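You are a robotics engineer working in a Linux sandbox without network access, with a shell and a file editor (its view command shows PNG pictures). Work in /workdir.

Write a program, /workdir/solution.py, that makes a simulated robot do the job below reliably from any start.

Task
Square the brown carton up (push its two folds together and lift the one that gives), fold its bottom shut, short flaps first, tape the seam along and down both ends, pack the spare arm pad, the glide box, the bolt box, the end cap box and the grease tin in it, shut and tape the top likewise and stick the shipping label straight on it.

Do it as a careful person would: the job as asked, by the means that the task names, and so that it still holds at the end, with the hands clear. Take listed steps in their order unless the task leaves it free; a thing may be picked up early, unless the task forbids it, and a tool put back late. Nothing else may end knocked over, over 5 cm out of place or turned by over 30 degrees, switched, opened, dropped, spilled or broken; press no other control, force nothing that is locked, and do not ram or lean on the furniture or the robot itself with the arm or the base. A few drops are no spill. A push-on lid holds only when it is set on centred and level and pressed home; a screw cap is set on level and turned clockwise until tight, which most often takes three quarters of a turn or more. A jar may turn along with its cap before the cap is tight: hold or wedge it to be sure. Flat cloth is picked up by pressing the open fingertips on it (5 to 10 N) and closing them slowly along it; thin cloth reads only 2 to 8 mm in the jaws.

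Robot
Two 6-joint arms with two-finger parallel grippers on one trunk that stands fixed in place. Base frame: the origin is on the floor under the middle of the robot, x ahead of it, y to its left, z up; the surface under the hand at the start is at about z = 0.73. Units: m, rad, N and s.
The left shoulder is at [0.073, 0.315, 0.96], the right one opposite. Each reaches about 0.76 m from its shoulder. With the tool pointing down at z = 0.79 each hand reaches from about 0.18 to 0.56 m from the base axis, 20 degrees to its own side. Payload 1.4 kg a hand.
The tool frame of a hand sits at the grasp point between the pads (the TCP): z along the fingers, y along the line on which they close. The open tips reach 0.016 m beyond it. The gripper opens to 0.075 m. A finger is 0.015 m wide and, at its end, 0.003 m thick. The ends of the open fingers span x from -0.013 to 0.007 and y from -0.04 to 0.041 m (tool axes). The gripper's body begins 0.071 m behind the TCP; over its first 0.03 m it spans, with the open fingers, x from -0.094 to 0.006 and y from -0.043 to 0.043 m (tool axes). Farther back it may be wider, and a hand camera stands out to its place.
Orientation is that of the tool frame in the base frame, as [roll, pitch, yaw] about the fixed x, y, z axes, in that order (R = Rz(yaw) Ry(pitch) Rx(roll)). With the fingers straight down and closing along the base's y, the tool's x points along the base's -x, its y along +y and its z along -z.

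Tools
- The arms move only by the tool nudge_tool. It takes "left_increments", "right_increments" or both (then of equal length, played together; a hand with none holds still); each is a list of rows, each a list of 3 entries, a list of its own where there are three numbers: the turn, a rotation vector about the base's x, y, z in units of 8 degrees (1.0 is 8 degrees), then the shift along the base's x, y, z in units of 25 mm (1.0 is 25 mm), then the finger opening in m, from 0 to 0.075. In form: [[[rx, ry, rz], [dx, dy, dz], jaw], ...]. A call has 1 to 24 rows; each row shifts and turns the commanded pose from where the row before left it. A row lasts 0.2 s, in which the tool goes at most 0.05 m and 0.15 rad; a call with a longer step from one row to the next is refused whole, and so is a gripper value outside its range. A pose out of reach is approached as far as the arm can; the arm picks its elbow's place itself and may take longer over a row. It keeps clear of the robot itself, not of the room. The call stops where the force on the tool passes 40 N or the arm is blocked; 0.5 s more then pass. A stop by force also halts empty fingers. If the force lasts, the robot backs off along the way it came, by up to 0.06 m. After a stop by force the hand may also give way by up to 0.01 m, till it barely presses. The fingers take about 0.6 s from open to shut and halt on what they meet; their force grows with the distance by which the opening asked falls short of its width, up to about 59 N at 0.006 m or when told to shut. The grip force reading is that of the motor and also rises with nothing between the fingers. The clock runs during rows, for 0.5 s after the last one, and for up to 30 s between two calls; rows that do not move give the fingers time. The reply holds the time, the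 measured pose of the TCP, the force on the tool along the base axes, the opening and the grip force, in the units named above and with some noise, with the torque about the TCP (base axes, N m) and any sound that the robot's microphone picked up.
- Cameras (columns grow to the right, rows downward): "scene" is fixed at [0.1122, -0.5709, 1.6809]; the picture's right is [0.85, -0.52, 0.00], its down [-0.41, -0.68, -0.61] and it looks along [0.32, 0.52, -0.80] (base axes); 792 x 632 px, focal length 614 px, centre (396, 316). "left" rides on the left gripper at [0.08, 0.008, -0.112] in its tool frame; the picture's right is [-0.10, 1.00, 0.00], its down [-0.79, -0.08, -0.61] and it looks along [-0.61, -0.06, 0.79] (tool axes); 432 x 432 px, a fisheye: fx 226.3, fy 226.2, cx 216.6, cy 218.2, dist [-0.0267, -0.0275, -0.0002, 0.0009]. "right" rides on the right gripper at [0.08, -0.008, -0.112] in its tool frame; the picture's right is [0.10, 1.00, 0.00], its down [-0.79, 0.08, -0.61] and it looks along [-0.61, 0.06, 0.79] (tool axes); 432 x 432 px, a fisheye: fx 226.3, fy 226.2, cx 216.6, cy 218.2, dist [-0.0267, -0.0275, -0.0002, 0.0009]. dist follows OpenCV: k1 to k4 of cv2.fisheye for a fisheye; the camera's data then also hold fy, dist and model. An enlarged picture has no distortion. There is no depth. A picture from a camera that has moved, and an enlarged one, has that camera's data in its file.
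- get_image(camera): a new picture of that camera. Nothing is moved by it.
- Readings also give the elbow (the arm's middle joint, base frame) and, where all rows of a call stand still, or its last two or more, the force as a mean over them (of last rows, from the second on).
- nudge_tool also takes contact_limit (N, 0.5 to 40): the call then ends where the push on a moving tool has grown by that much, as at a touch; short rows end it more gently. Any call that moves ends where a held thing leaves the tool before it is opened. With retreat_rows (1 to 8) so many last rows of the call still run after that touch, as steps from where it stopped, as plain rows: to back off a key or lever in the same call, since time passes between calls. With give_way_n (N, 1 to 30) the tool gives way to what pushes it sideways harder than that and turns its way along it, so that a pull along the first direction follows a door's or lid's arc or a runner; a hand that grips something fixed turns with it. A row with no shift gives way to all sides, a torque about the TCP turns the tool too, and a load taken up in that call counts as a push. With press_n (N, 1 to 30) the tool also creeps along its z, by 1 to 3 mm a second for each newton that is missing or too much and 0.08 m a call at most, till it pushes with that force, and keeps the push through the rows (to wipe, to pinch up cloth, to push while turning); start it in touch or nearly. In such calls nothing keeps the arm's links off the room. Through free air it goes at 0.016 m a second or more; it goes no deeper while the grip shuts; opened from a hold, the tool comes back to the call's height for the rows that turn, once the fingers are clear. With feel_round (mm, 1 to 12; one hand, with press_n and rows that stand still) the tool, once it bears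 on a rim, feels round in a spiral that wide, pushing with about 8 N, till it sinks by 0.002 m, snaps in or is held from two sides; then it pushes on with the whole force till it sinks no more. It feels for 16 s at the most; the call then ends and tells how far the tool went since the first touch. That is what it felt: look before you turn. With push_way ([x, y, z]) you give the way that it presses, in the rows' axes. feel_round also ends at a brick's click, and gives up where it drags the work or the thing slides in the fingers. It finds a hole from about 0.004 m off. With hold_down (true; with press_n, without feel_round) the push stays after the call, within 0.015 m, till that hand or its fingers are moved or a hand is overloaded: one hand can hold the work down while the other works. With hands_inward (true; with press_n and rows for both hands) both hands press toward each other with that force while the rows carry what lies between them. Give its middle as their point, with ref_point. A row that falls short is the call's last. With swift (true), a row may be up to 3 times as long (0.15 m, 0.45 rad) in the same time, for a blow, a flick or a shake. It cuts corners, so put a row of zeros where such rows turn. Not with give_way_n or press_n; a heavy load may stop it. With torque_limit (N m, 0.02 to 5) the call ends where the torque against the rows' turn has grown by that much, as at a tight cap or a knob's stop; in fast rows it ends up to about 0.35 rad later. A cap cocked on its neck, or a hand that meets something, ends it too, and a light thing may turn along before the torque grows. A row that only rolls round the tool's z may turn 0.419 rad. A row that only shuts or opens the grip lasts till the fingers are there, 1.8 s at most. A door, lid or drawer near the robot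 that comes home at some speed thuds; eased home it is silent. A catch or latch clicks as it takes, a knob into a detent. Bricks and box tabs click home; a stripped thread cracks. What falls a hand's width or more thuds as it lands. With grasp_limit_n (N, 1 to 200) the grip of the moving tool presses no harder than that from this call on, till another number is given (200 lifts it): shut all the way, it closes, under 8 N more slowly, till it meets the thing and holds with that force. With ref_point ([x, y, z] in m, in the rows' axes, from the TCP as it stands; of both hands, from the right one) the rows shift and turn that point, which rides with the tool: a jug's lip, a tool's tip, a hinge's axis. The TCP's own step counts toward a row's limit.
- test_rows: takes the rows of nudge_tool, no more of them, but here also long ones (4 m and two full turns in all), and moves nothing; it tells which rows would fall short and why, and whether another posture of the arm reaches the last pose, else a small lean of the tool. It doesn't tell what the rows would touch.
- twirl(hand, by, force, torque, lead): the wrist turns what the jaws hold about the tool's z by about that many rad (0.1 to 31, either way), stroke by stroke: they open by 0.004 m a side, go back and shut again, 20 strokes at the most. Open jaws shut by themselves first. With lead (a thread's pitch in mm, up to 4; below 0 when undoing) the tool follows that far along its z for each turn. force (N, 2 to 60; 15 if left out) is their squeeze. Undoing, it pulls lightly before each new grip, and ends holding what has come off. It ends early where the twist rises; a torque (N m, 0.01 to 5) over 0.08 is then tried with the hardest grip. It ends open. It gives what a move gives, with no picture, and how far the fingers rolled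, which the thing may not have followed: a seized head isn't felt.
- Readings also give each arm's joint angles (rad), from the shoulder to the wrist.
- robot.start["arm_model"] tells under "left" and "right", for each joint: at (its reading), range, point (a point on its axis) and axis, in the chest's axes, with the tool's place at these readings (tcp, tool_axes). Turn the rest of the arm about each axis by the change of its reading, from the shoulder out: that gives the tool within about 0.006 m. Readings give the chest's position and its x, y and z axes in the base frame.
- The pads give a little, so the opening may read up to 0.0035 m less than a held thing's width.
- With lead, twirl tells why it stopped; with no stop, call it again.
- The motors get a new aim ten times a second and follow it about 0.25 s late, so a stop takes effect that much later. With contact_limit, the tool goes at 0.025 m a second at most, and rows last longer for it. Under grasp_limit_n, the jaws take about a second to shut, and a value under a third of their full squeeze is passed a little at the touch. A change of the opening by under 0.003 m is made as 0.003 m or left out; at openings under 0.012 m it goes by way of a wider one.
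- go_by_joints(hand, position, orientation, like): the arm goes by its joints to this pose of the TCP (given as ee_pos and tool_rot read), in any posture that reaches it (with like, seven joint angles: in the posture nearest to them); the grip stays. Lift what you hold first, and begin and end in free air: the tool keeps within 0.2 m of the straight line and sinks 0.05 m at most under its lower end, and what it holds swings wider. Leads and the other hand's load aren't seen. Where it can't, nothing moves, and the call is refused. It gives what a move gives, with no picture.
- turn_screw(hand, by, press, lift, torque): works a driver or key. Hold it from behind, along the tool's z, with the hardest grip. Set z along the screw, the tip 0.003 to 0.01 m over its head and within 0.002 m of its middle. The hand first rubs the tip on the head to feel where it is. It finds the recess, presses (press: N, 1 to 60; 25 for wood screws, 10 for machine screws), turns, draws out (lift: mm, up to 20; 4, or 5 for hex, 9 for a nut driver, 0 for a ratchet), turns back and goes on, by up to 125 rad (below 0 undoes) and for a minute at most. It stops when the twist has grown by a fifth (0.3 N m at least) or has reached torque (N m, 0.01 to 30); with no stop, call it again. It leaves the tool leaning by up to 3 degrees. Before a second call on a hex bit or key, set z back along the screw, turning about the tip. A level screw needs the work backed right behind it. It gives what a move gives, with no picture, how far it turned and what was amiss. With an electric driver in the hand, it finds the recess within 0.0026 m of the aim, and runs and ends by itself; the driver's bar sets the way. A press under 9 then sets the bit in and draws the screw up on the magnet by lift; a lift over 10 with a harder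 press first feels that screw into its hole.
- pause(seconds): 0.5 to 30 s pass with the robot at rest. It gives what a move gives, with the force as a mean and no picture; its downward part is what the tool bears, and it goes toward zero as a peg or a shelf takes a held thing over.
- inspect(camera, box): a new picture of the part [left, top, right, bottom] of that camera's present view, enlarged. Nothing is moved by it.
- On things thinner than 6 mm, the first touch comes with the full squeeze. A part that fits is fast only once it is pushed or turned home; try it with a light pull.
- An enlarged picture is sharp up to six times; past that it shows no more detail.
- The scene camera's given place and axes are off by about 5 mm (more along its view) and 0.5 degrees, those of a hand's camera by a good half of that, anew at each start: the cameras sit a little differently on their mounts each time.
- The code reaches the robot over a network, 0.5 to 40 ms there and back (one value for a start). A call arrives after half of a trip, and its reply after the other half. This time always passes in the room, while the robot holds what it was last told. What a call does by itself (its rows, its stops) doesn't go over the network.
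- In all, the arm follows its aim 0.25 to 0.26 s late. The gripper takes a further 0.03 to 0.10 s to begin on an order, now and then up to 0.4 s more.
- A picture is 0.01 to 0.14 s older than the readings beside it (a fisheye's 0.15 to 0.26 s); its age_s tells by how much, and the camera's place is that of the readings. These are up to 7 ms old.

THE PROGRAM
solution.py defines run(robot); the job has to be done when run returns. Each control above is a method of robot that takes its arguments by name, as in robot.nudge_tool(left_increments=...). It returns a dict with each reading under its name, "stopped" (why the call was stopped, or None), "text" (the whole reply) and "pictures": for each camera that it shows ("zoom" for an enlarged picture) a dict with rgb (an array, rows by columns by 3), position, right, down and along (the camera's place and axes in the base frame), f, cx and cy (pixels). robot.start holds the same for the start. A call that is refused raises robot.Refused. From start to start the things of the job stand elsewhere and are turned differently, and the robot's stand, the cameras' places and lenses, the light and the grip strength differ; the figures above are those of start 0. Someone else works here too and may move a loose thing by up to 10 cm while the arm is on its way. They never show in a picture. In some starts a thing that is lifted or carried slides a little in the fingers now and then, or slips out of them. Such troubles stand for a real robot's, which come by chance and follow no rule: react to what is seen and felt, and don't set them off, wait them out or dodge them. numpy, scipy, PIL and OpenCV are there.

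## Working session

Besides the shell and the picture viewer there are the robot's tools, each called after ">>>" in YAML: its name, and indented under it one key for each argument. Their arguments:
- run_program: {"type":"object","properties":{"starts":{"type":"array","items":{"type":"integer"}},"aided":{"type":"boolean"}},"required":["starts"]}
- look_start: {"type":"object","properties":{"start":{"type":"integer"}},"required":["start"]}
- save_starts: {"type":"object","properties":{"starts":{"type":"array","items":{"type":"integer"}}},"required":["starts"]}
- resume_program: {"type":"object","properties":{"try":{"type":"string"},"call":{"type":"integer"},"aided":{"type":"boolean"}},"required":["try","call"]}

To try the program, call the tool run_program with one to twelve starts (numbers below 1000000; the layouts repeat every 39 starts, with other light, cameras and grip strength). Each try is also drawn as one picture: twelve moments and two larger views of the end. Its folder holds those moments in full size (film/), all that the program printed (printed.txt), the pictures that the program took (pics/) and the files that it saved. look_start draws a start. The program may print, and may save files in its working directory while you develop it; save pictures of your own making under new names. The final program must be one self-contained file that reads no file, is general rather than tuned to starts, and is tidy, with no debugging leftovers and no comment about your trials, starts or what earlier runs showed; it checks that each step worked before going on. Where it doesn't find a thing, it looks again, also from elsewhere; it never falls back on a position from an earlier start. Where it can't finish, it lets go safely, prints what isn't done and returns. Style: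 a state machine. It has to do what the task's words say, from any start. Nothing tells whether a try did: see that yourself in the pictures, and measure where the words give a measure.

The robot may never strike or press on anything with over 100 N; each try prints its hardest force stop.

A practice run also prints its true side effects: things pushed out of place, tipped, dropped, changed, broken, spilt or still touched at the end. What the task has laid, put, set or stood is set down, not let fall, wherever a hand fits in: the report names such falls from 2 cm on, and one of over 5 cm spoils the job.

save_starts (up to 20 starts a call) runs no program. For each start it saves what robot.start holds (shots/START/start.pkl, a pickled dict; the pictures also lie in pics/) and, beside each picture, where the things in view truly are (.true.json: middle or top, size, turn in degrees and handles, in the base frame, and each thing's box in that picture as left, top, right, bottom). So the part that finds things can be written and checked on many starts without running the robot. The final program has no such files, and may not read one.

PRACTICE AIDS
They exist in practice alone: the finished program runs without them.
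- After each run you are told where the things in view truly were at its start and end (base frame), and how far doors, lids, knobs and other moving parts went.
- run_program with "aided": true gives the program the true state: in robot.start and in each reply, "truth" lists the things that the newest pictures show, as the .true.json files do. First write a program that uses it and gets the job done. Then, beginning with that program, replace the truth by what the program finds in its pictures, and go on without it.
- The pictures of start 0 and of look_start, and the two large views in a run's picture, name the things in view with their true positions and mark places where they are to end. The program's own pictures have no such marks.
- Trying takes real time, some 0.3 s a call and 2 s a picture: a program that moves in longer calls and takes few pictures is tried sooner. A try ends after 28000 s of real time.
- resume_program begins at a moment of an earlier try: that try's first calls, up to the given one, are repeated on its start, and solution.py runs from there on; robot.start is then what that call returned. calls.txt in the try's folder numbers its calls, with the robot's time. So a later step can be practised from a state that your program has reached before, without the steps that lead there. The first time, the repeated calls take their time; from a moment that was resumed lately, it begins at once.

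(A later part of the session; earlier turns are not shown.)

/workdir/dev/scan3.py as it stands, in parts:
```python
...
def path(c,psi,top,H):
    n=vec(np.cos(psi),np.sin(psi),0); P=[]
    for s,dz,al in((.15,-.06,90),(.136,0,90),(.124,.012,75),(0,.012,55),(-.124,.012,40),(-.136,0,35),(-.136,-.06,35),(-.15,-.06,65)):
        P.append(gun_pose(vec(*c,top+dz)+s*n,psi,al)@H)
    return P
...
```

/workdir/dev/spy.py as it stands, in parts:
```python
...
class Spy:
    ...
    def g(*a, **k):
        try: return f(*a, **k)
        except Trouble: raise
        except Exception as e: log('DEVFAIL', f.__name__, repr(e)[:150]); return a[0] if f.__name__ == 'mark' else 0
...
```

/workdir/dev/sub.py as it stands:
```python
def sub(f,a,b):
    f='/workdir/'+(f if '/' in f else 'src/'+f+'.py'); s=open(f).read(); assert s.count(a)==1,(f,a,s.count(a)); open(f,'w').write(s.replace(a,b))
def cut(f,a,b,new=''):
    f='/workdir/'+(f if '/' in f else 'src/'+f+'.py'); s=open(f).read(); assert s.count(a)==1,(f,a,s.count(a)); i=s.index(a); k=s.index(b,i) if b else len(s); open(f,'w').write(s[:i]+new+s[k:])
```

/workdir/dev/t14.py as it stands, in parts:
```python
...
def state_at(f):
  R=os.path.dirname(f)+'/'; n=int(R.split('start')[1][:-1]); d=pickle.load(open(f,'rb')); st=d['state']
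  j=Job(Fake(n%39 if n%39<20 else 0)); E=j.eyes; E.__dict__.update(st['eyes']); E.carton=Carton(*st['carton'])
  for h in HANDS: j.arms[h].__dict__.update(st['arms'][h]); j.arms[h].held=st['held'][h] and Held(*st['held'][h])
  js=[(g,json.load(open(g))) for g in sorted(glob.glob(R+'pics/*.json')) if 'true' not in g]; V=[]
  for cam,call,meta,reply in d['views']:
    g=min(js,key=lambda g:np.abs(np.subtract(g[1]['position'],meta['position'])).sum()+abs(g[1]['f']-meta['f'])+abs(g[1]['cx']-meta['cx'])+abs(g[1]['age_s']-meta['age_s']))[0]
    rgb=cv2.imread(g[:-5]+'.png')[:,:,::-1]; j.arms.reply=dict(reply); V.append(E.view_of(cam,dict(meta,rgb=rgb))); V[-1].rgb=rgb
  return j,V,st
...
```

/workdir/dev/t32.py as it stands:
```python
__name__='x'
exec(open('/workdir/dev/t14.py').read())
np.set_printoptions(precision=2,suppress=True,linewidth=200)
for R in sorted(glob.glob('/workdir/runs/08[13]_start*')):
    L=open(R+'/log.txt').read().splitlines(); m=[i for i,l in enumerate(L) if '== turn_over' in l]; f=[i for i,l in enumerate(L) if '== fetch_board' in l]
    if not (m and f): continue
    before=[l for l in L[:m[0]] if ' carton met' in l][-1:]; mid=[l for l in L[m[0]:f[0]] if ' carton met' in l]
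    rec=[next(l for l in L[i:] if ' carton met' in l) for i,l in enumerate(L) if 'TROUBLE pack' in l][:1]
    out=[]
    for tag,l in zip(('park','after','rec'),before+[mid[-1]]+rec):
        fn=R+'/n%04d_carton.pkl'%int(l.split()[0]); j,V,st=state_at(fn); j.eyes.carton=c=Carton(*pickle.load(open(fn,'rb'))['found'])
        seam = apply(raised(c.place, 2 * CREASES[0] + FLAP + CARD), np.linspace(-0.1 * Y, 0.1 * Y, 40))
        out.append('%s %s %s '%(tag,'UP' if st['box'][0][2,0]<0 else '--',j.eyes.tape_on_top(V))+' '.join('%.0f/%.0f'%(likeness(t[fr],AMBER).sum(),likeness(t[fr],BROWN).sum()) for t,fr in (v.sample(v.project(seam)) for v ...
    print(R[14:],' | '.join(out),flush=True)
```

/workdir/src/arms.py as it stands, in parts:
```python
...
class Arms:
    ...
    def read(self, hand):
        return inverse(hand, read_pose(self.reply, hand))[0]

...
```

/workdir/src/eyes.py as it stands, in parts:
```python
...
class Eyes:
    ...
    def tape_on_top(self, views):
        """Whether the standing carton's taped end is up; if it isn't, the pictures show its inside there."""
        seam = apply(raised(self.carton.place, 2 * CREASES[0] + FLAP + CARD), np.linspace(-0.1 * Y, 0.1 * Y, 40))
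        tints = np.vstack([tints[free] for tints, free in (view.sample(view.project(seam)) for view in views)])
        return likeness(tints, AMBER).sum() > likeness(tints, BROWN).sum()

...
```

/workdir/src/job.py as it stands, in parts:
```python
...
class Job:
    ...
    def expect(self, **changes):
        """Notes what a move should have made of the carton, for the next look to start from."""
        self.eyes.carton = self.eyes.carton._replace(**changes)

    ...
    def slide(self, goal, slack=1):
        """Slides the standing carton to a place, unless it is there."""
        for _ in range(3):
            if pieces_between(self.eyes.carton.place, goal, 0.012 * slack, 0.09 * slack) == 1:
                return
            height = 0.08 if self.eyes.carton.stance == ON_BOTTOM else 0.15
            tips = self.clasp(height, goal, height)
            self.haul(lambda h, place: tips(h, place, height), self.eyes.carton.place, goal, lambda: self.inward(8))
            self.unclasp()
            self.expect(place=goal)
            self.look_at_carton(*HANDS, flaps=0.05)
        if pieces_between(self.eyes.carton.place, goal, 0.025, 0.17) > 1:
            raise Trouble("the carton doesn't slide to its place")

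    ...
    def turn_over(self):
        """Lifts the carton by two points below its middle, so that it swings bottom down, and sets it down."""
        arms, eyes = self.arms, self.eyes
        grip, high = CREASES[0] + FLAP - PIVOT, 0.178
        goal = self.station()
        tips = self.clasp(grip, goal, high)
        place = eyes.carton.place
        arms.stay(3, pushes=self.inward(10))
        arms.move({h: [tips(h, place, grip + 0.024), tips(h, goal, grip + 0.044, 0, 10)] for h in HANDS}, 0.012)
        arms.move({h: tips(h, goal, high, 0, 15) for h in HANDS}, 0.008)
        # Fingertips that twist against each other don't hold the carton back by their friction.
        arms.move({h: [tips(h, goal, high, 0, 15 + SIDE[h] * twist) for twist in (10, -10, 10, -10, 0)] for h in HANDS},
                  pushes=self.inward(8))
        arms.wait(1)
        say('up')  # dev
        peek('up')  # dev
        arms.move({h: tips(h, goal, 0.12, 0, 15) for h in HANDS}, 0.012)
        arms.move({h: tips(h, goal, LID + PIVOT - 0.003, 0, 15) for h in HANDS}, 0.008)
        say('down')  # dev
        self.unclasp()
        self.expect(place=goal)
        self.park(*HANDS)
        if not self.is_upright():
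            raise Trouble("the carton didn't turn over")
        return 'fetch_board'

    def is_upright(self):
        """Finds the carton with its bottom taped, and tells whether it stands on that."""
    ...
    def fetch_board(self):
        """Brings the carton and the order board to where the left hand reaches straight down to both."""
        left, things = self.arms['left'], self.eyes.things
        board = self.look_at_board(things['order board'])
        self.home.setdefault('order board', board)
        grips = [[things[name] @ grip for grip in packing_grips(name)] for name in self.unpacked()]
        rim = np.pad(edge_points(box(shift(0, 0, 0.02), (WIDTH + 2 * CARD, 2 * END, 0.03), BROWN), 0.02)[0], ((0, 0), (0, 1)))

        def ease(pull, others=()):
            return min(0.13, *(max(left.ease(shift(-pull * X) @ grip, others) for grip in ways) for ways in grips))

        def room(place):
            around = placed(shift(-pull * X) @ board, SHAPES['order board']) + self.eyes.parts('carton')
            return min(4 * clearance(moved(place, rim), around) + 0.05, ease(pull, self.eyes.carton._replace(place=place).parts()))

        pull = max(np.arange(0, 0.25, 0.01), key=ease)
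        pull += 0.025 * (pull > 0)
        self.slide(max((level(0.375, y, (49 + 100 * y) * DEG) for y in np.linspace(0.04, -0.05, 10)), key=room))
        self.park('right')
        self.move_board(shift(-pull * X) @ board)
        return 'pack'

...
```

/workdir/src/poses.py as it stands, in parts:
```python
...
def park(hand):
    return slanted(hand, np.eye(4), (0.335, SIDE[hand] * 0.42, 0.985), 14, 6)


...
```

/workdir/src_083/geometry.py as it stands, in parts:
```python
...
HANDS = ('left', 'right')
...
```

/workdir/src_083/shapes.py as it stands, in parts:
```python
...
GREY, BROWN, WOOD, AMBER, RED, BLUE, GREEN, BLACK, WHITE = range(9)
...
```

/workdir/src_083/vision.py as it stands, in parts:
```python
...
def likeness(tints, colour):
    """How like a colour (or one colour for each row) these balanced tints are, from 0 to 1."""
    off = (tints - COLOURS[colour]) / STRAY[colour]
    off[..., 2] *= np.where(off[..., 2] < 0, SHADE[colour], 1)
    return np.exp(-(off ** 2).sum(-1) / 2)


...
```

View /workdir/view/m.png

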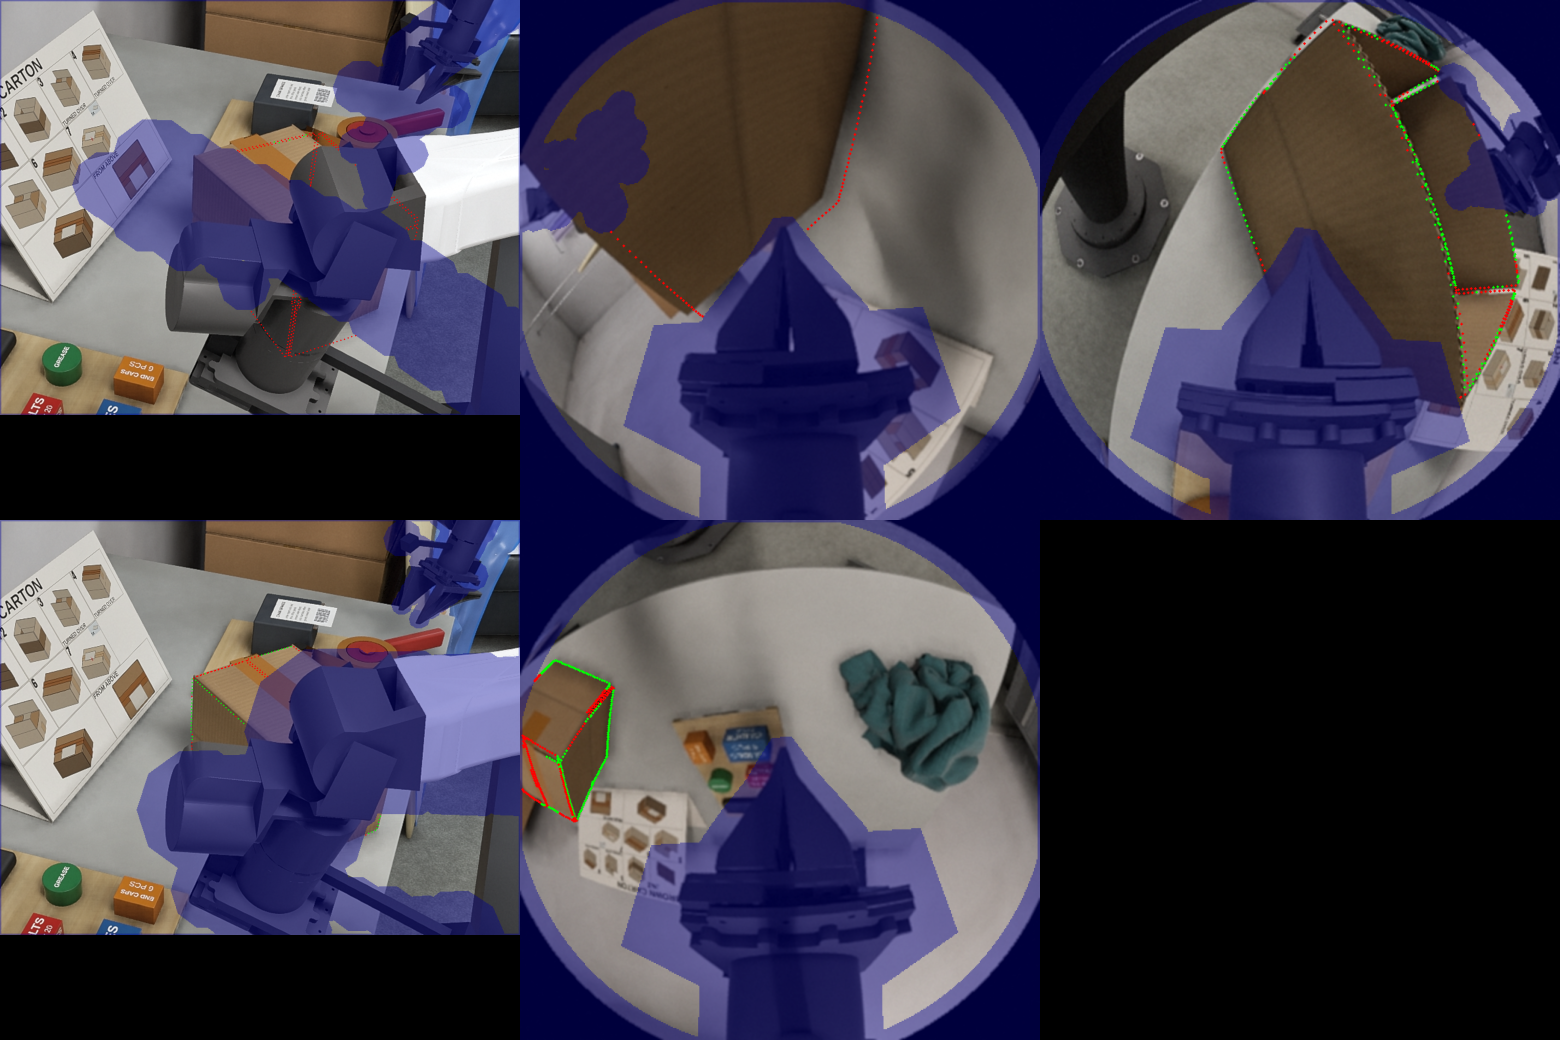

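```bash
cd /workdir; cat > /tmp/e2.py <<'E'
exec(open('/workdir/dev/sub.py').read())
sub('job','''        self.expect(place=goal)
        self.park(*HANDS)
        if not self.is_upright():''','''        self.expect(place=goal)
        if not self.is_upright():''')
sub('job','for twist in (10, -10, 10, -10, 0)]','for twist in (-13, 0, -13, 0)]')
sub('job','''        left, things = self.arms['left'], self.eyes.things
        board =''','''        left, things = self.arms['left'], self.eyes.things
        self.park('left')
        board =''')
sub('dev/t14.py',"g=min(js,key=lambda g:","g=min(js,key=lambda g:1e-7*abs(int(os.path.basename(g[0]).split('_')[0])-PICNO.get(call,0))+")
sub('dev/t14.py',"; V=[]\n","; V=[]\n  cs=[int(l.split()[0]) for l in open(R+'calls.txt') if l.split()[0].isdigit() and l.split()[3] in('get_image','inspect')]; ns=sorted(int(os.path.basename(g).split('_')[0]) for g,_ in js); PICNO=dict(zip(cs[::-1],ns[::-1]))\n")
sub('dev/t32.py',"rec=[next(l for l in L[i:] if ' carton met' in l) for i,l in enumerate(L) if 'TROUBLE pack' in l][:1]","rec=[]")
sub('dev/t32.py',"zip(('park','after','rec'),before+[mid[-1]]+rec)","zip(('clasp','after'),[mid[0],mid[-1]])")
E
python3 /tmp/e2.py; python3 dev/t32.py; dev/dd 2 7 9 | grep turn_over
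```

```text
081_start0 clasp UP True 37/0 3/7 12/1 | after -- False 2/28 2/6 2/26
081_start1 clasp UP True 36/0 2/12 12/1 | after -- False 1/36 2/20 2/20
081_start13 clasp UP True 18/0 3/5 13/1 | after -- False 1/17 1/11 2/27
081_start18 clasp UP True 17/0 2/7 15/1 | after -- False 1/19 2/6 2/26
081_start2 clasp UP True 4/0 2/9 12/1 | after -- False 0/5 2/5 2/21
083_start15 clasp UP True 35/0 2/6 14/1 | after -- False 2/31 2/8 2/28
083_start19 clasp UP True 21/0 2/10 16/0 | after -- False 0/9 2/8 2/28
083_start6 clasp UP True 14/0 2/10 10/2 | after -- False 1/17 2/13 2/26
083_start7 clasp UP True 36/0 3/6 11/3 | after UP True 36/0 2/8 13/1
083_start9 clasp UP True 26/0 2/11 14/1 | after -- False 0/12 2/9 3/10
7 turn_over trunk r 0.030@268
```

```bash
cd /workdir; head -20 src/geometry.py; cat > /tmp/e3.py <<'E'
exec(open('/workdir/dev/sub.py').read())
sub('eyes',"return likeness(tints, AMBER).sum() > likeness(tints, BROWN).sum()","return 2 * likeness(tints, AMBER).sum() > likeness(tints, BROWN).sum()")
E
python3 /tmp/e3.py
```

```text
import re
from collections import Counter, namedtuple
from contextlib import suppress

import numpy as np
import cv2
from scipy.optimize import least_squares
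from scipy.spatial.transform import Rotation

HANDS = ('left', 'right')
SIDE = {'left': 1, 'right': -1}
X, Y, Z = np.eye(3)
DEG = np.pi / 180
SHOULDER = {'left': np.array([0.06, 0.3, 0.96]), 'right': np.array([0.06, -0.3, 0.96])}
SHOULDER_OUT, UPPER_ARM, FOREARM, FOREARM_BEND = 0.02, 0.264, 0.2522, 0.2402
WRIST_LINK, HAND_LENGTH, FINGER_OFFSET, TIP = 0.074, 0.1662, 0.044, 0.016
JOINT_LOW = np.array([-2.5, -1.536, 0.035, -1.536, -1.536, -2.059])
JOINT_HIGH = np.array([2.5, 2.059, 3.054, 1.536, 1.536, 2.059])
```

```bash
cd /workdir; cat > src/head.py <<'E'
"""Sets a carton up, packs it, tapes it shut and labels it, with two arms.

The things are known as boxes and discs, which are fitted to the edges in the pictures. The arms are steered in true
coordinates: what is learnt of their stray, friction and softness is made up for in each command. The job itself is a
state machine (Job, run) whose states check their step and fall back on 'recover', and at last on 'give_up'.
"""
E
python3 dev/build.py; head -12 solution.py
```

```text
"""Sets a carton up, packs it, tapes it shut and labels it, with two arms.

The things are known as boxes and discs, which are fitted to the edges in the pictures. The arms are steered in true
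coordinates: what is learnt of their stray, friction and softness is made up for in each command. The job itself is a
state machine (Job, run) whose states check their step and fall back on 'recover', and at last on 'give_up'.
"""
import re
from collections import Counter, namedtuple
from contextlib import suppress

import numpy as np
import cv2
```

>>> run_program:
  starts: [3,4,5,8,11,14,17,12]
  aided: true

```text
start 3: the program ran to its end; ended at 874 s after 638 calls; force stops 0; side effects: order board was pushed out of place; spares carton right top is still touched; picture: runs/085_start3/film.png
truly, at the start (base frame, m): brown carton middle [0.49, 0.075, 0.732], turned -90.0 degrees; spare arm pad middle [0.655, 0.335, 0.754], turned -90.0 degrees; brown carton inside top [0.445, 0.075, 0.818], turned -90.0 degrees; glide box middle [0.445, 0.375, 0.761], turned -90.0 degrees; bolt box middle [0.54, 0.38, 0.757], turned -90.0 degrees; end cap box middle [0.445, 0.28, 0.759], turned 0.0 degrees; grease tin middle [0.55, 0.285, 0.757], turned -90.0 degrees; shipping label middle [0.585, -0.465, 0.817], turned -90.0 degrees; brown carton back bottom flap middle [0.396, -0.095, 0.742], turned to 0.0 degrees (shut 90.0, open 0.0); brown carton front bottom flap middle [0.396, 0.075, 0.732], turned to 0.0 degrees (shut 90.0, open 0.0); brown carton left bottom flap middle [0.4, 0.11, 0.739], turned to 0.0 degrees (shut 90.0, open 0.0); brown carton back wall middle [0.49, -0.095, 0.742], turned to 178.0 degrees (shut 90.0, open 0.0); teal work t-shirt middle [0.527, 0.672, 0.774], its own corners (two of the hem, then the upper outer ends) [[0.433, 0.664, 0.734], [0.538, 0.692, 0.732], [0.447, 0.544, 0.742], [0.458, 0.732, 0.731]], the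 middle of its top edge [0.638, 0.64, 0.734], 12% lying open; brown carton left wall middle [0.49, 0.11, 0.739], turned to 2.0 degrees (shut 90.0, open 0.0); brown carton back top flap middle [0.584, -0.095, 0.742], turned to 0.0 degrees (shut 90.0, open 0.0); brown carton front top flap middle [0.584, 0.075, 0.732], turned to 0.0 degrees (shut 90.0, open 0.0)
truly, at the end (base frame, m): brown carton middle [0.232, -0.09, 0.769], turned 119.0 degrees; spare arm pad middle [0.346, -0.041, 0.755], turned -61.0 degrees; brown carton inside top [0.314, -0.047, 0.738], turned 119.0 degrees; glide box middle [0.275, -0.061, 0.754], turned 120.0 degrees; bolt box middle [0.446, 0.376, 0.757], turned -91.0 degrees; end cap box middle [0.349, 0.278, 0.759], turned -1.0 degrees; shipping label middle [0.585, -0.465, 0.817], turned -90.0 degrees; red tape gun middle [0.444, -0.443, 0.771], turned 52.0 degrees; brown carton left top flap middle [0.35, -0.151, 0.88], turned to -1.3 degrees (shut 90.0, open 0.0); order board middle [0.465, 0.331, 0.736], turned -91.0 degrees; brown carton left wall middle [0.365, -0.15, 0.792], turned to 88.0 degrees (shut 90.0, open 0.0); packing board middle [0.57, -0.395, 0.736], turned -90.0 degrees; label feeder middle [0.611, -0.465, 0.779], turned -90.0 degrees; brown carton front top flap middle [0.241, -0.077, 0.856], turned to 38.7 degrees (shut 90.0, open 0.0); teal work t-shirt middle [0.527, 0.672, 0.774], its own corners (two of the hem, then the upper outer ends) [[0.433, 0.664, 0.734], [0.538, 0.692, 0.732], [0.447, 0.544, 0.742], [0.458, 0.732, 0.731]], the middle of its top edge [0.638, 0.64, 0.734], 12% lying open; brown carton left bottom flap middle [0.35, -0.113, 0.741], turned to 89.7 degrees (shut 90.0, open 0.0)
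truly, parts that move: brown carton back bottom flap turns from 90 (shut) to 0 (open) degrees: 0 at the start, -2.7 to 90.3 on the way, 90 at the end; brown carton front bottom flap turns from 90 (shut) to 0 (open) degrees: 0 at the start, -2.1 to 90.4 on the way, 90.1 at the end; brown carton left bottom flap turns from 90 (shut) to 0 (open) degrees: 0 at the start, -0.5 to 155.1 on the way, 89.7 at the end; brown carton back wall turns from 90 (shut) to 0 (open) degrees: 178 at the start, 45 to 178 on the way, 92 at the end; brown carton left wall turns from 90 (shut) to 0 (open) degrees: 2 at the start, 2 to 96.8 on the way, 88 at the end; brown carton back top flap turns from 90 (shut) to 0 (open) degrees: 0 at the start, 0 to 17.6 on the way, 2.2 at the end; brown carton front top flap turns from 90 (shut) to 0 (open) degrees: 0 at the start, 0 to 73.4 on the way, 38.7 at the end; brown carton right bottom flap turns from 90 (shut) to 0 (open) degrees: -0 at the start, -0 to 148.8 on the way, 89.9 at the end
tape: the roller left the seam
pack: can't see the glide box in the carton
pack: can't make out the glide box
recover: can't make out the glide box
recover: can't make out the glide box
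recover: can't make out the glide box
recover: can't make out the glide box
Not done: pack the glide box, pack the bolt box, pack the end cap box, pack the grease tin, put the order board back, fold the top shut, tape the top, put the tape gun back, stick the label on.

start 4: the program ran to its end; ended at 830 s after 601 calls; force stops 0; side effects: none; picture: runs/085_start4/film.png
truly, at the start (base frame, m): spare arm pad middle [0.591, 0.296, 0.754], turned -94.0 degrees; brown carton inside top [0.408, 0.04, 0.818], turned -106.0 degrees; glide box middle [0.384, 0.35, 0.761], turned -94.0 degrees; bolt box middle [0.479, 0.349, 0.757], turned -94.0 degrees; end cap box middle [0.377, 0.256, 0.759], turned -4.0 degrees; grease tin middle [0.483, 0.253, 0.757], turned -94.0 degrees; shipping label middle [0.543, -0.512, 0.817], turned -85.0 degrees; brown carton back bottom flap middle [0.314, -0.11, 0.742], turned to 0.0 degrees (shut 90.0, open 0.0); brown carton right bottom flap middle [0.308, -0.145, 0.735], turned to -0.0 degrees (shut 90.0, open 0.0); brown carton front bottom flap middle [0.361, 0.053, 0.732], turned to 0.0 degrees (shut 90.0, open 0.0); brown carton left bottom flap middle [0.375, 0.086, 0.739], turned to 0.0 degrees (shut 90.0, open 0.0); brown carton back wall middle [0.404, -0.136, 0.742], turned to 178.0 degrees (shut 90.0, open 0.0); brown carton right wall middle [0.394, -0.17, 0.735], turned to 2.0 degrees (shut 90.0, open 0.0); order board middle [0.496, 0.302, 0.736], turned -94.0 degrees; brown carton left wall middle [0.461, 0.061, 0.739], turned to 2.0 degrees (shut 90.0, open 0.0); brown carton back top flap middle [0.494, -0.162, 0.742], turned to 0.0 degrees (shut 90.0, open 0.0)
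truly, at the end (base frame, m): brown carton middle [0.325, -0.038, 0.782], turned 146.0 degrees; spare arm pad middle [0.403, 0.055, 0.749], turned 144.0 degrees; bolt box middle [0.389, 0.064, 0.776], turned 146.0 degrees; end cap box middle [0.42, 0.288, 0.762], turned -11.0 degrees; grease tin middle [0.483, 0.253, 0.757], turned -94.0 degrees; shipping label middle [0.543, -0.512, 0.817], turned -85.0 degrees; red tape gun middle [0.388, -0.486, 0.771], turned 41.0 degrees; packing board middle [0.522, -0.444, 0.736], turned -85.0 degrees; order board middle [0.496, 0.302, 0.736], turned -94.0 degrees; teal work t-shirt middle [0.477, 0.622, 0.774], its own corners (two of the hem, then the upper outer ends) [[0.383, 0.614, 0.734], [0.488, 0.642, 0.732], [0.397, 0.494, 0.742], [0.408, 0.682, 0.731]], the middle of its top edge [0.588, 0.59, 0.734], 12% lying open; label feeder middle [0.569, -0.51, 0.779], turned -85.0 degrees; brown carton back top flap middle [0.416, 0.11, 0.876], turned to 0.1 degrees (shut 90.0, open 0.0); brown carton right top flap middle [0.269, 0.103, 0.872], turned to 0.0 degrees (shut 90.0, open 0.0); brown carton back wall middle [0.416, 0.11, 0.782], turned to 91.9 degrees (shut 90.0, open 0.0); brown carton right wall middle [0.269, 0.104, 0.782], turned to 88.1 degrees (shut 90.0, open 0.0); brown carton front top flap middle [0.325, -0.038, 0.876], turned to -0.5 degrees (shut 90.0, open 0.0)
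truly, parts that move: brown carton back bottom flap turns from 90 (shut) to 0 (open) degrees: 0 at the start, -1.1 to 90.4 on the way, 90.3 at the end; brown carton right bottom flap turns from 90 (shut) to 0 (open) degrees: -0 at the start, -0.6 to 160.2 on the way, 90 at the end; brown carton front bottom flap turns from 90 (shut) to 0 (open) degrees: 0 at the start, -2.3 to 90.4 on the way, 90.2 at the end; brown carton left bottom flap turns from 90 (shut) to 0 (open) degrees: 0 at the start, -1.2 to 146.6 on the way, 90 at the end; brown carton back wall turns from 90 (shut) to 0 (open) degrees: 178 at the start, 45 to 178 on the way, 91.9 at the end; brown carton right wall turns from 90 (shut) to 0 (open) degrees: 2 at the start, 2 to 135 on the way, 88.1 at the end; brown carton left wall turns from 90 (shut) to 0 (open) degrees: 2 at the start, 2 to 98.2 on the way, 88.1 at the end; brown carton back top flap turns from 90 (shut) to 0 (open) degrees: 0 at the start, 0 to 1.8 on the way, 0.1 at the end
turn_gun: the gun doesn't lie where it was set
tape: stopped in row 5 (right hand): the held thing left the tool; the commanded pose is now the measured one
pack: the jaws missed the end cap box
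pack: the jaws missed the end cap box
pack: the jaws missed the end cap box
pack: the jaws missed the end cap box
Not done: pack the end cap box, pack the grease tin, put the order board back, fold the top shut, tape the top, put the tape gun back, stick the label on.

start 5: the program ran to its end; ended at 1109 s after 799 calls; force stops 0; side effects: none; picture: runs/085_start5/film.png
truly, at the start (base frame, m): brown carton middle [0.44, 0.025, 0.732], turned -90.0 degrees; spare arm pad middle [0.52, 0.318, 0.754], turned 90.0 degrees; brown carton inside top [0.395, 0.025, 0.818], turned -90.0 degrees; glide box middle [0.73, 0.278, 0.761], turned 90.0 degrees; bolt box middle [0.635, 0.273, 0.757], turned 90.0 degrees; end cap box middle [0.73, 0.373, 0.759], turned 180.0 degrees; grease tin middle [0.625, 0.368, 0.757], turned 90.0 degrees; shipping label middle [0.535, -0.515, 0.817], turned -90.0 degrees; brown carton back bottom flap middle [0.346, -0.145, 0.742], turned to 0.0 degrees (shut 90.0, open 0.0); brown carton front bottom flap middle [0.346, 0.025, 0.732], turned to 0.0 degrees (shut 90.0, open 0.0); brown carton back wall middle [0.44, -0.145, 0.742], turned to 178.0 degrees (shut 90.0, open 0.0); brown carton left bottom flap middle [0.35, 0.06, 0.739], turned to 0.0 degrees (shut 90.0, open 0.0); brown carton left wall middle [0.44, 0.06, 0.739], turned to 2.0 degrees (shut 90.0, open 0.0); brown carton back top flap middle [0.534, -0.145, 0.742], turned to 0.0 degrees (shut 90.0, open 0.0); brown carton front top flap middle [0.534, 0.025, 0.732], turned to 0.0 degrees (shut 90.0, open 0.0); brown carton left top flap middle [0.53, 0.06, 0.739], turned to 0.0 degrees (shut 90.0, open 0.0)
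truly, at the end (base frame, m): brown carton middle [0.489, -0.129, 0.782], turned -176.0 degrees; shipping label middle [0.48, -0.087, 0.835], turned -87.0 degrees; red tape gun middle [0.515, -0.359, 0.771], turned -2.0 degrees; packing board middle [0.52, -0.445, 0.736], turned -90.0 degrees; label feeder middle [0.561, -0.515, 0.779], turned -90.0 degrees; teal work t-shirt middle [0.477, 0.622, 0.774], its own corners (two of the hem, then the upper outer ends) [[0.383, 0.614, 0.734], [0.488, 0.642, 0.732], [0.397, 0.494, 0.742], [0.408, 0.682, 0.731]], the middle of its top edge [0.588, 0.59, 0.734], 12% lying open; order board middle [0.599, 0.318, 0.736], turned 90.0 degrees; brown carton front top flap middle [0.486, -0.086, 0.833], turned to 90.3 degrees (shut 90.0, open 0.0); brown carton right top flap middle [0.403, -0.047, 0.826], turned to 93.8 degrees (shut 90.0, open 0.0); brown carton right wall middle [0.36, -0.051, 0.782], turned to 88.7 degrees (shut 90.0, open 0.0)
truly, parts that move: brown carton back bottom flap turns from 90 (shut) to 0 (open) degrees: 0 at the start, -1.5 to 90.4 on the way, 90 at the end; brown carton front bottom flap turns from 90 (shut) to 0 (open) degrees: 0 at the start, -1.5 to 90.4 on the way, 90 at the end; brown carton back wall turns from 90 (shut) to 0 (open) degrees: 178 at the start, 45 to 178 on the way, 91.3 at the end; brown carton left bottom flap turns from 90 (shut) to 0 (open) degrees: 0 at the start, -0.4 to 152.8 on the way, 89.7 at the end; brown carton left wall turns from 90 (shut) to 0 (open) degrees: 2 at the start, 2 to 96.4 on the way, 88.7 at the end; brown carton back top flap turns from 90 (shut) to 0 (open) degrees: 0 at the start, -2.4 to 90.4 on the way, 90.3 at the end; brown carton front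 top flap turns from 90 (shut) to 0 (open) degrees: 0 at the start, -1.5 to 90.4 on the way, 90.3 at the end; brown carton left top flap turns from 90 (shut) to 0 (open) degrees: 0 at the start, 0 to 141.2 on the way, 90.8 at the end
The job is done.

start 8: the program ran to its end; ended at 1250 s after 861 calls; force stops 0; side effects: none; picture: runs/085_start8/film.png
truly, at the start (base frame, m): spare arm pad middle [0.643, 0.29, 0.754], turned -86.0 degrees; brown carton inside top [0.43, 0.021, 0.818], turned -93.0 degrees; glide box middle [0.43, 0.313, 0.761], turned -86.0 degrees; bolt box middle [0.525, 0.326, 0.757], turned -86.0 degrees; end cap box middle [0.438, 0.219, 0.759], turned 4.0 degrees; grease tin middle [0.542, 0.232, 0.757], turned -86.0 degrees; shipping label middle [0.552, -0.511, 0.817], turned -99.0 degrees; brown carton back bottom flap middle [0.371, -0.146, 0.742], turned to 0.0 degrees (shut 90.0, open 0.0); brown carton right bottom flap middle [0.373, -0.181, 0.735], turned to -0.0 degrees (shut 90.0, open 0.0); brown carton front bottom flap middle [0.381, 0.024, 0.732], turned to 0.0 degrees (shut 90.0, open 0.0); brown carton back wall middle [0.465, -0.151, 0.742], turned to 178.0 degrees (shut 90.0, open 0.0); brown carton right wall middle [0.463, -0.187, 0.735], turned to 2.0 degrees (shut 90.0, open 0.0); brown carton left bottom flap middle [0.387, 0.058, 0.739], turned to 0.0 degrees (shut 90.0, open 0.0); order board middle [0.548, 0.282, 0.736], turned -86.0 degrees; brown carton left wall middle [0.477, 0.053, 0.739], turned to 2.0 degrees (shut 90.0, open 0.0); brown carton back top flap middle [0.559, -0.157, 0.742], turned to 0.0 degrees (shut 90.0, open 0.0)
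truly, at the end (base frame, m): brown carton middle [0.404, -0.115, 0.782], turned 140.0 degrees; shipping label middle [0.552, -0.511, 0.817], turned -99.0 degrees; packing board middle [0.548, -0.439, 0.736], turned -99.0 degrees; label feeder middle [0.578, -0.515, 0.779], turned -99.0 degrees; order board middle [0.525, 0.283, 0.736], turned -87.0 degrees; teal work t-shirt middle [0.527, 0.623, 0.774], its own corners (two of the hem, then the upper outer ends) [[0.433, 0.614, 0.734], [0.537, 0.642, 0.732], [0.446, 0.494, 0.742], [0.458, 0.682, 0.731]], the middle of its top edge [0.637, 0.59, 0.734], 12% lying open; brown carton front top flap middle [0.426, -0.088, 0.859], turned to 53.4 degrees (shut 90.0, open 0.0); brown carton left top flap middle [0.518, -0.098, 0.83], turned to 88.5 degrees (shut 90.0, open 0.0); brown carton left wall middle [0.552, -0.124, 0.782], turned to 88.6 degrees (shut 90.0, open 0.0); brown carton right wall middle [0.364, 0.031, 0.782], turned to 88.6 degrees (shut 90.0, open 0.0); brown carton front bottom flap middle [0.432, -0.082, 0.732], turned to 90.0 degrees (shut 90.0, open 0.0)
truly, parts that move: brown carton back bottom flap turns from 90 (shut) to 0 (open) degrees: 0 at the start, -1.2 to 90.3 on the way, 90 at the end; brown carton right bottom flap turns from 90 (shut) to 0 (open) degrees: -0 at the start, -0.6 to 149.6 on the way, 89.7 at the end; brown carton front bottom flap turns from 90 (shut) to 0 (open) degrees: 0 at the start, -0.9 to 90.4 on the way, 90 at the end; brown carton back wall turns from 90 (shut) to 0 (open) degrees: 178 at the start, 45 to 178 on the way, 91.4 at the end; brown carton right wall turns from 90 (shut) to 0 (open) degrees: 2 at the start, 2 to 135 on the way, 88.6 at the end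; brown carton left bottom flap turns from 90 (shut) to 0 (open) degrees: 0 at the start, -0.1 to 155.1 on the way, 89.7 at the end; brown carton left wall turns from 90 (shut) to 0 (open) degrees: 2 at the start, 2 to 135 on the way, 88.6 at the end; brown carton back top flap turns from 90 (shut) to 0 (open) degrees: 0 at the start, 0 to 90.3 on the way, 53.4 at the end
squeeze: the carton didn't give
tape: stopped in row 3 (right hand): the held thing left the tool; the commanded pose is now the measured one
recover: can't make out the gun
recover: can't make out the gun
lay_gun: can't make out the gun
recover: can't make out the gun
recover: can't make out the gun
recover: can't make out the gun
lay_gun: a hand can't reach its place
lay_gun: can't make out the gun
recover: can't make out the gun
recover: can't make out the gun
recover: can't make out the gun
recover: can't make out the gun
Not done: tape the top, put the tape gun back, stick the label on.

start 11: the program ran to its end; ended at 828 s after 603 calls; force stops 0; side effects: none; picture: runs/085_start11/film.png
truly, at the start (base frame, m): brown carton middle [0.432, -0.024, 0.732], turned -73.0 degrees; spare arm pad middle [0.564, 0.236, 0.754], turned -94.0 degrees; brown carton inside top [0.389, -0.037, 0.818], turned -73.0 degrees; glide box middle [0.357, 0.289, 0.761], turned -94.0 degrees; bolt box middle [0.452, 0.288, 0.757], turned -94.0 degrees; end cap box middle [0.351, 0.194, 0.759], turned -4.0 degrees; grease tin middle [0.456, 0.193, 0.757], turned -94.0 degrees; shipping label middle [0.533, -0.55, 0.817], turned -86.0 degrees; brown carton left bottom flap middle [0.336, -0.016, 0.739], turned to 0.0 degrees (shut 90.0, open 0.0); brown carton front bottom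 flap middle [0.342, -0.051, 0.732], turned to 0.0 degrees (shut 90.0, open 0.0); order board middle [0.47, 0.242, 0.736], turned -94.0 degrees; brown carton left wall middle [0.422, 0.01, 0.739], turned to 2.0 degrees (shut 90.0, open 0.0); brown carton back bottom flap middle [0.391, -0.213, 0.742], turned to 0.0 degrees (shut 90.0, open 0.0); brown carton right bottom flap middle [0.405, -0.246, 0.735], turned to -0.0 degrees (shut 90.0, open 0.0); brown carton left top flap middle [0.508, 0.036, 0.739], turned to 0.0 degrees (shut 90.0, open 0.0); brown carton back wall middle [0.481, -0.186, 0.742], turned to 178.0 degrees (shut 90.0, open 0.0)
truly, at the end (base frame, m): brown carton middle [0.386, -0.11, 0.782], turned 135.0 degrees; spare arm pad middle [0.48, -0.037, 0.749], turned 135.0 degrees; bolt box middle [0.471, -0.029, 0.776], turned 134.0 degrees; end cap box middle [0.42, -0.069, 0.79], turned -45.0 degrees; grease tin middle [0.469, -0.027, 0.806], turned -91.0 degrees; shipping label middle [0.533, -0.55, 0.817], turned -86.0 degrees; red tape gun middle [0.379, -0.511, 0.771], turned 38.0 degrees; teal work t-shirt middle [0.477, 0.573, 0.774], its own corners (two of the hem, then the upper outer ends) [[0.383, 0.564, 0.734], [0.487, 0.592, 0.732], [0.396, 0.444, 0.742], [0.408, 0.632, 0.731]], the middle of its top edge [0.587, 0.54, 0.734], 12% lying open; packing board middle [0.514, -0.481, 0.736], turned -86.0 degrees; label feeder middle [0.559, -0.549, 0.779], turned -86.0 degrees; brown carton front top flap middle [0.388, -0.108, 0.876], turned to 4.6 degrees (shut 90.0, open 0.0); order board middle [0.47, 0.242, 0.736], turned -94.0 degrees; brown carton left top flap middle [0.531, -0.134, 0.872], turned to 1.4 degrees (shut 90.0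, open 0.0); brown carton right top flap middle [0.361, 0.038, 0.872], turned to 1.4 degrees (shut 90.0, open 0.0); brown carton left wall middle [0.531, -0.134, 0.782], turned to 88.2 degrees (shut 90.0, open 0.0); brown carton right wall middle [0.36, 0.039, 0.782], turned to 88.2 degrees (shut 90.0, open 0.0)
truly, parts that move: brown carton left bottom flap turns from 90 (shut) to 0 (open) degrees: 0 at the start, -0.6 to 154.7 on the way, 89.8 at the end; brown carton front bottom flap turns from 90 (shut) to 0 (open) degrees: 0 at the start, -5.4 to 90.4 on the way, 90 at the end; brown carton left wall turns from 90 (shut) to 0 (open) degrees: 2 at the start, 2 to 98.3 on the way, 88.2 at the end; brown carton back bottom flap turns from 90 (shut) to 0 (open) degrees: 0 at the start, -3.7 to 90.4 on the way, 90.1 at the end; brown carton right bottom flap turns from 90 (shut) to 0 (open) degrees: -0 at the start, -1.2 to 150.8 on the way, 89.8 at the end; brown carton left top flap turns from 90 (shut) to 0 (open) degrees: 0 at the start, 0 to 2.1 on the way, 1.4 at the end; brown carton back wall turns from 90 (shut) to 0 (open) degrees: 178 at the start, 45 to 178 on the way, 91.8 at the end; brown carton right wall turns from 90 (shut) to 0 (open) degrees: 2 at the start, 2 to 135 on the way, 88.2 at the end
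fold_short: a flap doesn't give
fold_short: a flap doesn't give
fold_short: a flap doesn't give
fold_short: a flap doesn't give
Not done: fold the top shut, tape the top, put the tape gun back, stick the label on.

start 14: the program ran to its end; ended at 997 s after 733 calls; force stops 0; side effects: none; picture: runs/085_start14/film.png
truly, at the start (base frame, m): brown carton middle [0.472, 0.072, 0.732], turned -99.0 degrees; spare arm pad middle [0.409, 0.364, 0.754], turned 84.0 degrees; brown carton inside top [0.428, 0.08, 0.818], turned -99.0 degrees; glide box middle [0.614, 0.302, 0.761], turned 84.0 degrees; bolt box middle [0.519, 0.307, 0.757], turned 84.0 degrees; end cap box middle [0.624, 0.397, 0.759], turned 174.0 degrees; grease tin middle [0.519, 0.403, 0.757], turned 84.0 degrees; shipping label middle [0.632, -0.49, 0.817], turned -74.0 degrees; brown carton back bottom flap middle [0.351, -0.08, 0.742], turned to 0.0 degrees (shut 90.0, open 0.0); brown carton right bottom flap middle [0.349, -0.115, 0.735], turned to -0.0 degrees (shut 90.0, open 0.0); brown carton front bottom flap middle [0.379, 0.088, 0.732], turned to 0.0 degrees (shut 90.0, open 0.0); brown carton left bottom flap middle [0.389, 0.122, 0.739], turned to 0.0 degrees (shut 90.0, open 0.0); brown carton back wall middle [0.444, -0.095, 0.742], turned to 178.0 degrees (shut 90.0, open 0.0); brown carton right wall middle [0.438, -0.13, 0.735], turned to 2.0 degrees (shut 90.0, open 0.0); teal work t-shirt middle [0.477, 0.672, 0.774], its own corners (two of the hem, then the upper outer ends) [[0.383, 0.664, 0.734], [0.488, 0.692, 0.732], [0.397, 0.544, 0.742], [0.408, 0.732, 0.731]], the middle of its top edge [0.588, 0.64, 0.734], 12% lying open; brown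 carton left wall middle [0.477, 0.107, 0.739], turned to 2.0 degrees (shut 90.0, open 0.0)
truly, at the end (base frame, m): brown carton middle [0.4, -0.123, 0.782], turned 140.0 degrees; spare arm pad middle [0.493, -0.046, 0.749], turned -41.0 degrees; bolt box middle [0.476, -0.031, 0.776], turned -41.0 degrees; end cap box middle [0.431, -0.078, 0.79], turned 140.0 degrees; grease tin middle [0.473, -0.03, 0.806], turned 94.0 degrees; shipping label middle [0.632, -0.49, 0.817], turned -74.0 degrees; red tape gun middle [0.468, -0.478, 0.771], turned 46.0 degrees; order board middle [0.502, 0.358, 0.736], turned 84.0 degrees; brown carton front top flap middle [0.403, -0.12, 0.876], turned to 5.1 degrees (shut 90.0, open 0.0); teal work t-shirt middle [0.477, 0.672, 0.774], its own corners (two of the hem, then the upper outer ends) [[0.383, 0.664, 0.734], [0.488, 0.692, 0.732], [0.397, 0.544, 0.742], [0.408, 0.732, 0.731]], the middle of its top edge [0.588, 0.64, 0.734], 12% lying open; packing board middle [0.599, -0.426, 0.736], turned -74.0 degrees; brown carton left top flap middle [0.547, -0.133, 0.872], turned to 1.4 degrees (shut 90.0, open 0.0); label feeder middle [0.657, -0.483, 0.779], turned -74.0 degrees; brown carton right top flap middle [0.363, 0.023, 0.872], turned to 1.4 degrees (shut 90.0, open 0.0); brown carton left wall middle [0.547, -0.134, 0.782], turned to 88.0 degrees (shut 90.0, open 0.0); brown carton front bottom flap middle [0.428, -0.09, 0.732], turned to 90.0 degrees (shut 90.0, open 0.0)
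truly, parts that move: brown carton back bottom flap turns from 90 (shut) to 0 (open) degrees: 0 at the start, -2.9 to 90.3 on the way, 90 at the end; brown carton right bottom flap turns from 90 (shut) to 0 (open) degrees: -0 at the start, -0.7 to 145.5 on the way, 89.7 at the end; brown carton front bottom flap turns from 90 (shut) to 0 (open) degrees: 0 at the start, -3.1 to 90.4 on the way, 90 at the end; brown carton left bottom flap turns from 90 (shut) to 0 (open) degrees: 0 at the start, -1 to 154.5 on the way, 89.7 at the end; brown carton back wall turns from 90 (shut) to 0 (open) degrees: 178 at the start, 45 to 178 on the way, 92 at the end; brown carton right wall turns from 90 (shut) to 0 (open) degrees: 2 at the start, 2 to 135 on the way, 88 at the end; brown carton left wall turns from 90 (shut) to 0 (open) degrees: 2 at the start, 2 to 135 on the way, 88 at the end; brown carton back top flap turns from 90 (shut) to 0 (open) degrees: 0 at the start, 0 to 19.5 on the way, 3.6 at the end
squeeze: the carton didn't give
tape: stopped in row 9 (right hand): the held thing left the tool; the commanded pose is now the measured one
fold_short: a flap doesn't give
fold_short: a flap doesn't give
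fold_short: a flap doesn't give
fold_short: a flap doesn't give
Not done: fold the top shut, tape the top, put the tape gun back, stick the label on.

start 17: the program ran to its end; ended at 1088 s after 776 calls; force stops 0; side effects: none; picture: runs/085_start17/film.png
truly, at the start (base frame, m): brown carton middle [0.442, 0.104, 0.732], turned -57.0 degrees; spare arm pad middle [0.597, 0.381, 0.754], turned -88.0 degrees; brown carton inside top [0.405, 0.08, 0.818], turned -57.0 degrees; glide box middle [0.386, 0.415, 0.761], turned -88.0 degrees; bolt box middle [0.481, 0.423, 0.757], turned -88.0 degrees; end cap box middle [0.389, 0.32, 0.759], turned 2.0 degrees; grease tin middle [0.494, 0.328, 0.757], turned -88.0 degrees; shipping label middle [0.515, -0.472, 0.817], turned -97.0 degrees; brown carton front bottom flap middle [0.364, 0.053, 0.732], turned to 0.0 degrees (shut 90.0, open 0.0); brown carton left bottom flap middle [0.348, 0.084, 0.739], turned to 0.0 degrees (shut 90.0, open 0.0); brown carton back bottom flap middle [0.456, -0.09, 0.742], turned to 0.0 degrees (shut 90.0, open 0.0); teal work t-shirt middle [0.477, 0.672, 0.774], its own corners (two of the hem, then the upper outer ends) [[0.383, 0.664, 0.734], [0.488, 0.692, 0.732], [0.397, 0.544, 0.742], [0.408, 0.732, 0.731]], the middle of its top edge [0.588, 0.64, 0.734], 12% lying open; brown carton right bottom flap middle [0.479, -0.117, 0.735], turned to -0.0 degrees (shut 90.0, open 0.0); brown carton left wall middle [0.423, 0.133, 0.739], turned to 2.0 degrees (shut 90.0, open 0.0); brown carton back wall middle [0.535, -0.038, 0.742], turned to 178.0 degrees (shut 90.0, open 0.0); brown carton left top flap middle [0.498, 0.183, 0.739], turned to 0.0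 degrees (shut 90.0, open 0.0)
truly, at the end (base frame, m): brown carton middle [0.494, -0.072, 0.782], turned -170.0 degrees; shipping label middle [0.487, -0.03, 0.835], turned -80.0 degrees; label feeder middle [0.541, -0.476, 0.779], turned -97.0 degrees; packing board middle [0.508, -0.401, 0.736], turned -97.0 degrees; order board middle [0.503, 0.384, 0.736], turned -89.0 degrees; red tape gun middle [0.515, -0.313, 0.771], turned -6.0 degrees; teal work t-shirt middle [0.477, 0.672, 0.774], its own corners (two of the hem, then the upper outer ends) [[0.383, 0.664, 0.734], [0.488, 0.692, 0.732], [0.397, 0.544, 0.742], [0.408, 0.732, 0.731]], the middle of its top edge [0.588, 0.64, 0.734], 12% lying open; brown carton back wall middle [0.461, 0.099, 0.782], turned to 91.4 degrees (shut 90.0, open 0.0); brown carton back top flap middle [0.468, 0.056, 0.833], turned to 90.3 degrees (shut 90.0, open 0.0)
truly, parts that move: brown carton front bottom flap turns from 90 (shut) to 0 (open) degrees: 0 at the start, -5.3 to 90.4 on the way, 90 at the end; brown carton left bottom flap turns from 90 (shut) to 0 (open) degrees: 0 at the start, -1 to 153.5 on the way, 89.7 at the end; brown carton back bottom flap turns from 90 (shut) to 0 (open) degrees: 0 at the start, -3.9 to 90.3 on the way, 90 at the end; brown carton right bottom flap turns from 90 (shut) to 0 (open) degrees: -0 at the start, -0.5 to 148.4 on the way, 89.7 at the end; brown carton left wall turns from 90 (shut) to 0 (open) degrees: 2 at the start, 2 to 96.4 on the way, 88.6 at the end; brown carton back wall turns from 90 (shut) to 0 (open) degrees: 178 at the start, 45 to 178 on the way, 91.4 at the end; brown carton left top flap turns from 90 (shut) to 0 (open) degrees: 0 at the start, 0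 to 141.2 on the way, 90.4 at the end; brown carton front top flap turns from 90 (shut) to 0 (open) degrees: 0 at the start, -3 to 90.4 on the way, 90.3 at the end
The job is done.

start 12: the program ran to its end; ended at 898 s after 658 calls; force stops 1, the hardest at 40 N; side effects: none; picture: runs/085_start12/film.png
truly, at the start (base frame, m): brown carton middle [0.377, -0.034, 0.732], turned -86.0 degrees; spare arm pad middle [0.523, 0.229, 0.754], turned -98.0 degrees; brown carton inside top [0.333, -0.038, 0.818], turned -86.0 degrees; glide box middle [0.321, 0.297, 0.761], turned -98.0 degrees; bolt box middle [0.416, 0.289, 0.757], turned -98.0 degrees; end cap box middle [0.308, 0.203, 0.759], turned -8.0 degrees; grease tin middle [0.413, 0.194, 0.757], turned -98.0 degrees; shipping label middle [0.487, -0.537, 0.817], turned -84.0 degrees; brown carton back bottom flap middle [0.296, -0.211, 0.742], turned to 0.0 degrees (shut 90.0, open 0.0); brown carton front bottom flap middle [0.283, -0.041, 0.732], turned to 0.0 degrees (shut 90.0, open 0.0); order board middle [0.429, 0.242, 0.736], turned -98.0 degrees; brown carton back wall middle [0.39, -0.204, 0.742], turned to 178.0 degrees (shut 90.0, open 0.0); brown carton left bottom flap middle [0.285, -0.006, 0.739], turned to 0.0 degrees (shut 90.0, open 0.0); brown carton left wall middle [0.374, 0.001, 0.739], turned to 2.0 degrees (shut 90.0, open 0.0); brown carton back top flap middle [0.483, -0.197, 0.742], turned to 0.0 degrees (shut 90.0, open 0.0); brown carton front top flap middle [0.471, -0.027, 0.732], turned to 0.0 degrees (shut 90.0, open 0.0)
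truly, at the end (base frame, m): brown carton middle [0.391, -0.11, 0.782], turned 137.0 degrees; spare arm pad middle [0.483, -0.035, 0.749], turned 138.0 degrees; brown carton inside top [0.45, -0.047, 0.738], turned 137.0 degrees; glide box middle [0.433, -0.068, 0.754], turned 138.0 degrees; bolt box middle [0.47, -0.026, 0.776], turned 137.0 degrees; end cap box middle [0.426, -0.071, 0.79], turned -42.0 degrees; grease tin middle [0.47, -0.025, 0.806], turned -134.0 degrees; shipping label middle [0.487, -0.537, 0.817], turned -83.0 degrees; red tape gun middle [0.322, -0.495, 0.771], turned 36.0 degrees; teal work t-shirt middle [0.427, 0.572, 0.774], its own corners (two of the hem, then the upper outer ends) [[0.333, 0.564, 0.734], [0.438, 0.592, 0.732], [0.347, 0.444, 0.742], [0.358, 0.632, 0.731]], the middle of its top edge [0.538, 0.54, 0.734], 12% lying open; packing board middle [0.465, -0.469, 0.736], turned -84.0 degrees; label feeder middle [0.513, -0.534, 0.779], turned -83.0 degrees; order board middle [0.429, 0.244, 0.736], turned -97.0 degrees; brown carton front top flap middle [0.393, -0.108, 0.876], turned to 3.8 degrees (shut 90.0, open 0.0); brown carton left top flap middle [0.537, -0.126, 0.872], turned to 1.4 degrees (shut 90.0, open 0.0); brown carton right top flap middle [0.359, 0.037, 0.872], turned to 1.4 degrees (shut 90.0, open 0.0)
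truly, parts that move: brown carton back bottom flap turns from 90 (shut) to 0 (open) degrees: 0 at the start, -2.1 to 90.3 on the way, 90.2 at the end; brown carton front bottom flap turns from 90 (shut) to 0 (open) degrees: 0 at the start, -1.8 to 90.4 on the way, 90.2 at the end; brown carton back wall turns from 90 (shut) to 0 (open) degrees: 178 at the start, 45 to 178 on the way, 92.2 at the end; brown carton left bottom flap turns from 90 (shut) to 0 (open) degrees: 0 at the start, -1 to 152.3 on the way, 89.8 at the end; brown carton left wall turns from 90 (shut) to 0 (open) degrees: 2 at the start, 2 to 99 on the way, 87.8 at the end; brown carton back top flap turns from 90 (shut) to 0 (open) degrees: 0 at the start, 0 to 15.6 on the way, 0.7 at the end; brown carton front top flap turns from 90 (shut) to 0 (open) degrees: 0 at the start, 0 to 20.2 on the way, 3.8 at the end; brown carton right bottom flap turns from 90 (shut) to 0 (open) degrees: -0 at the start, -1 to 149.9 on the way, 89.7 at the end
squeeze: the carton didn't give
squeeze: stopped in row 3 (right hand): the force on the tool passed its limit at 40 N (the readings are from after the stop); the commanded pose is now the measured one
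fold_short: a flap doesn't give
fold_short: a flap doesn't give
fold_short: a flap doesn't give
fold_short: a flap doesn't give
Not done: fold the top shut, tape the top, put the tape gun back, stick the label on.
```

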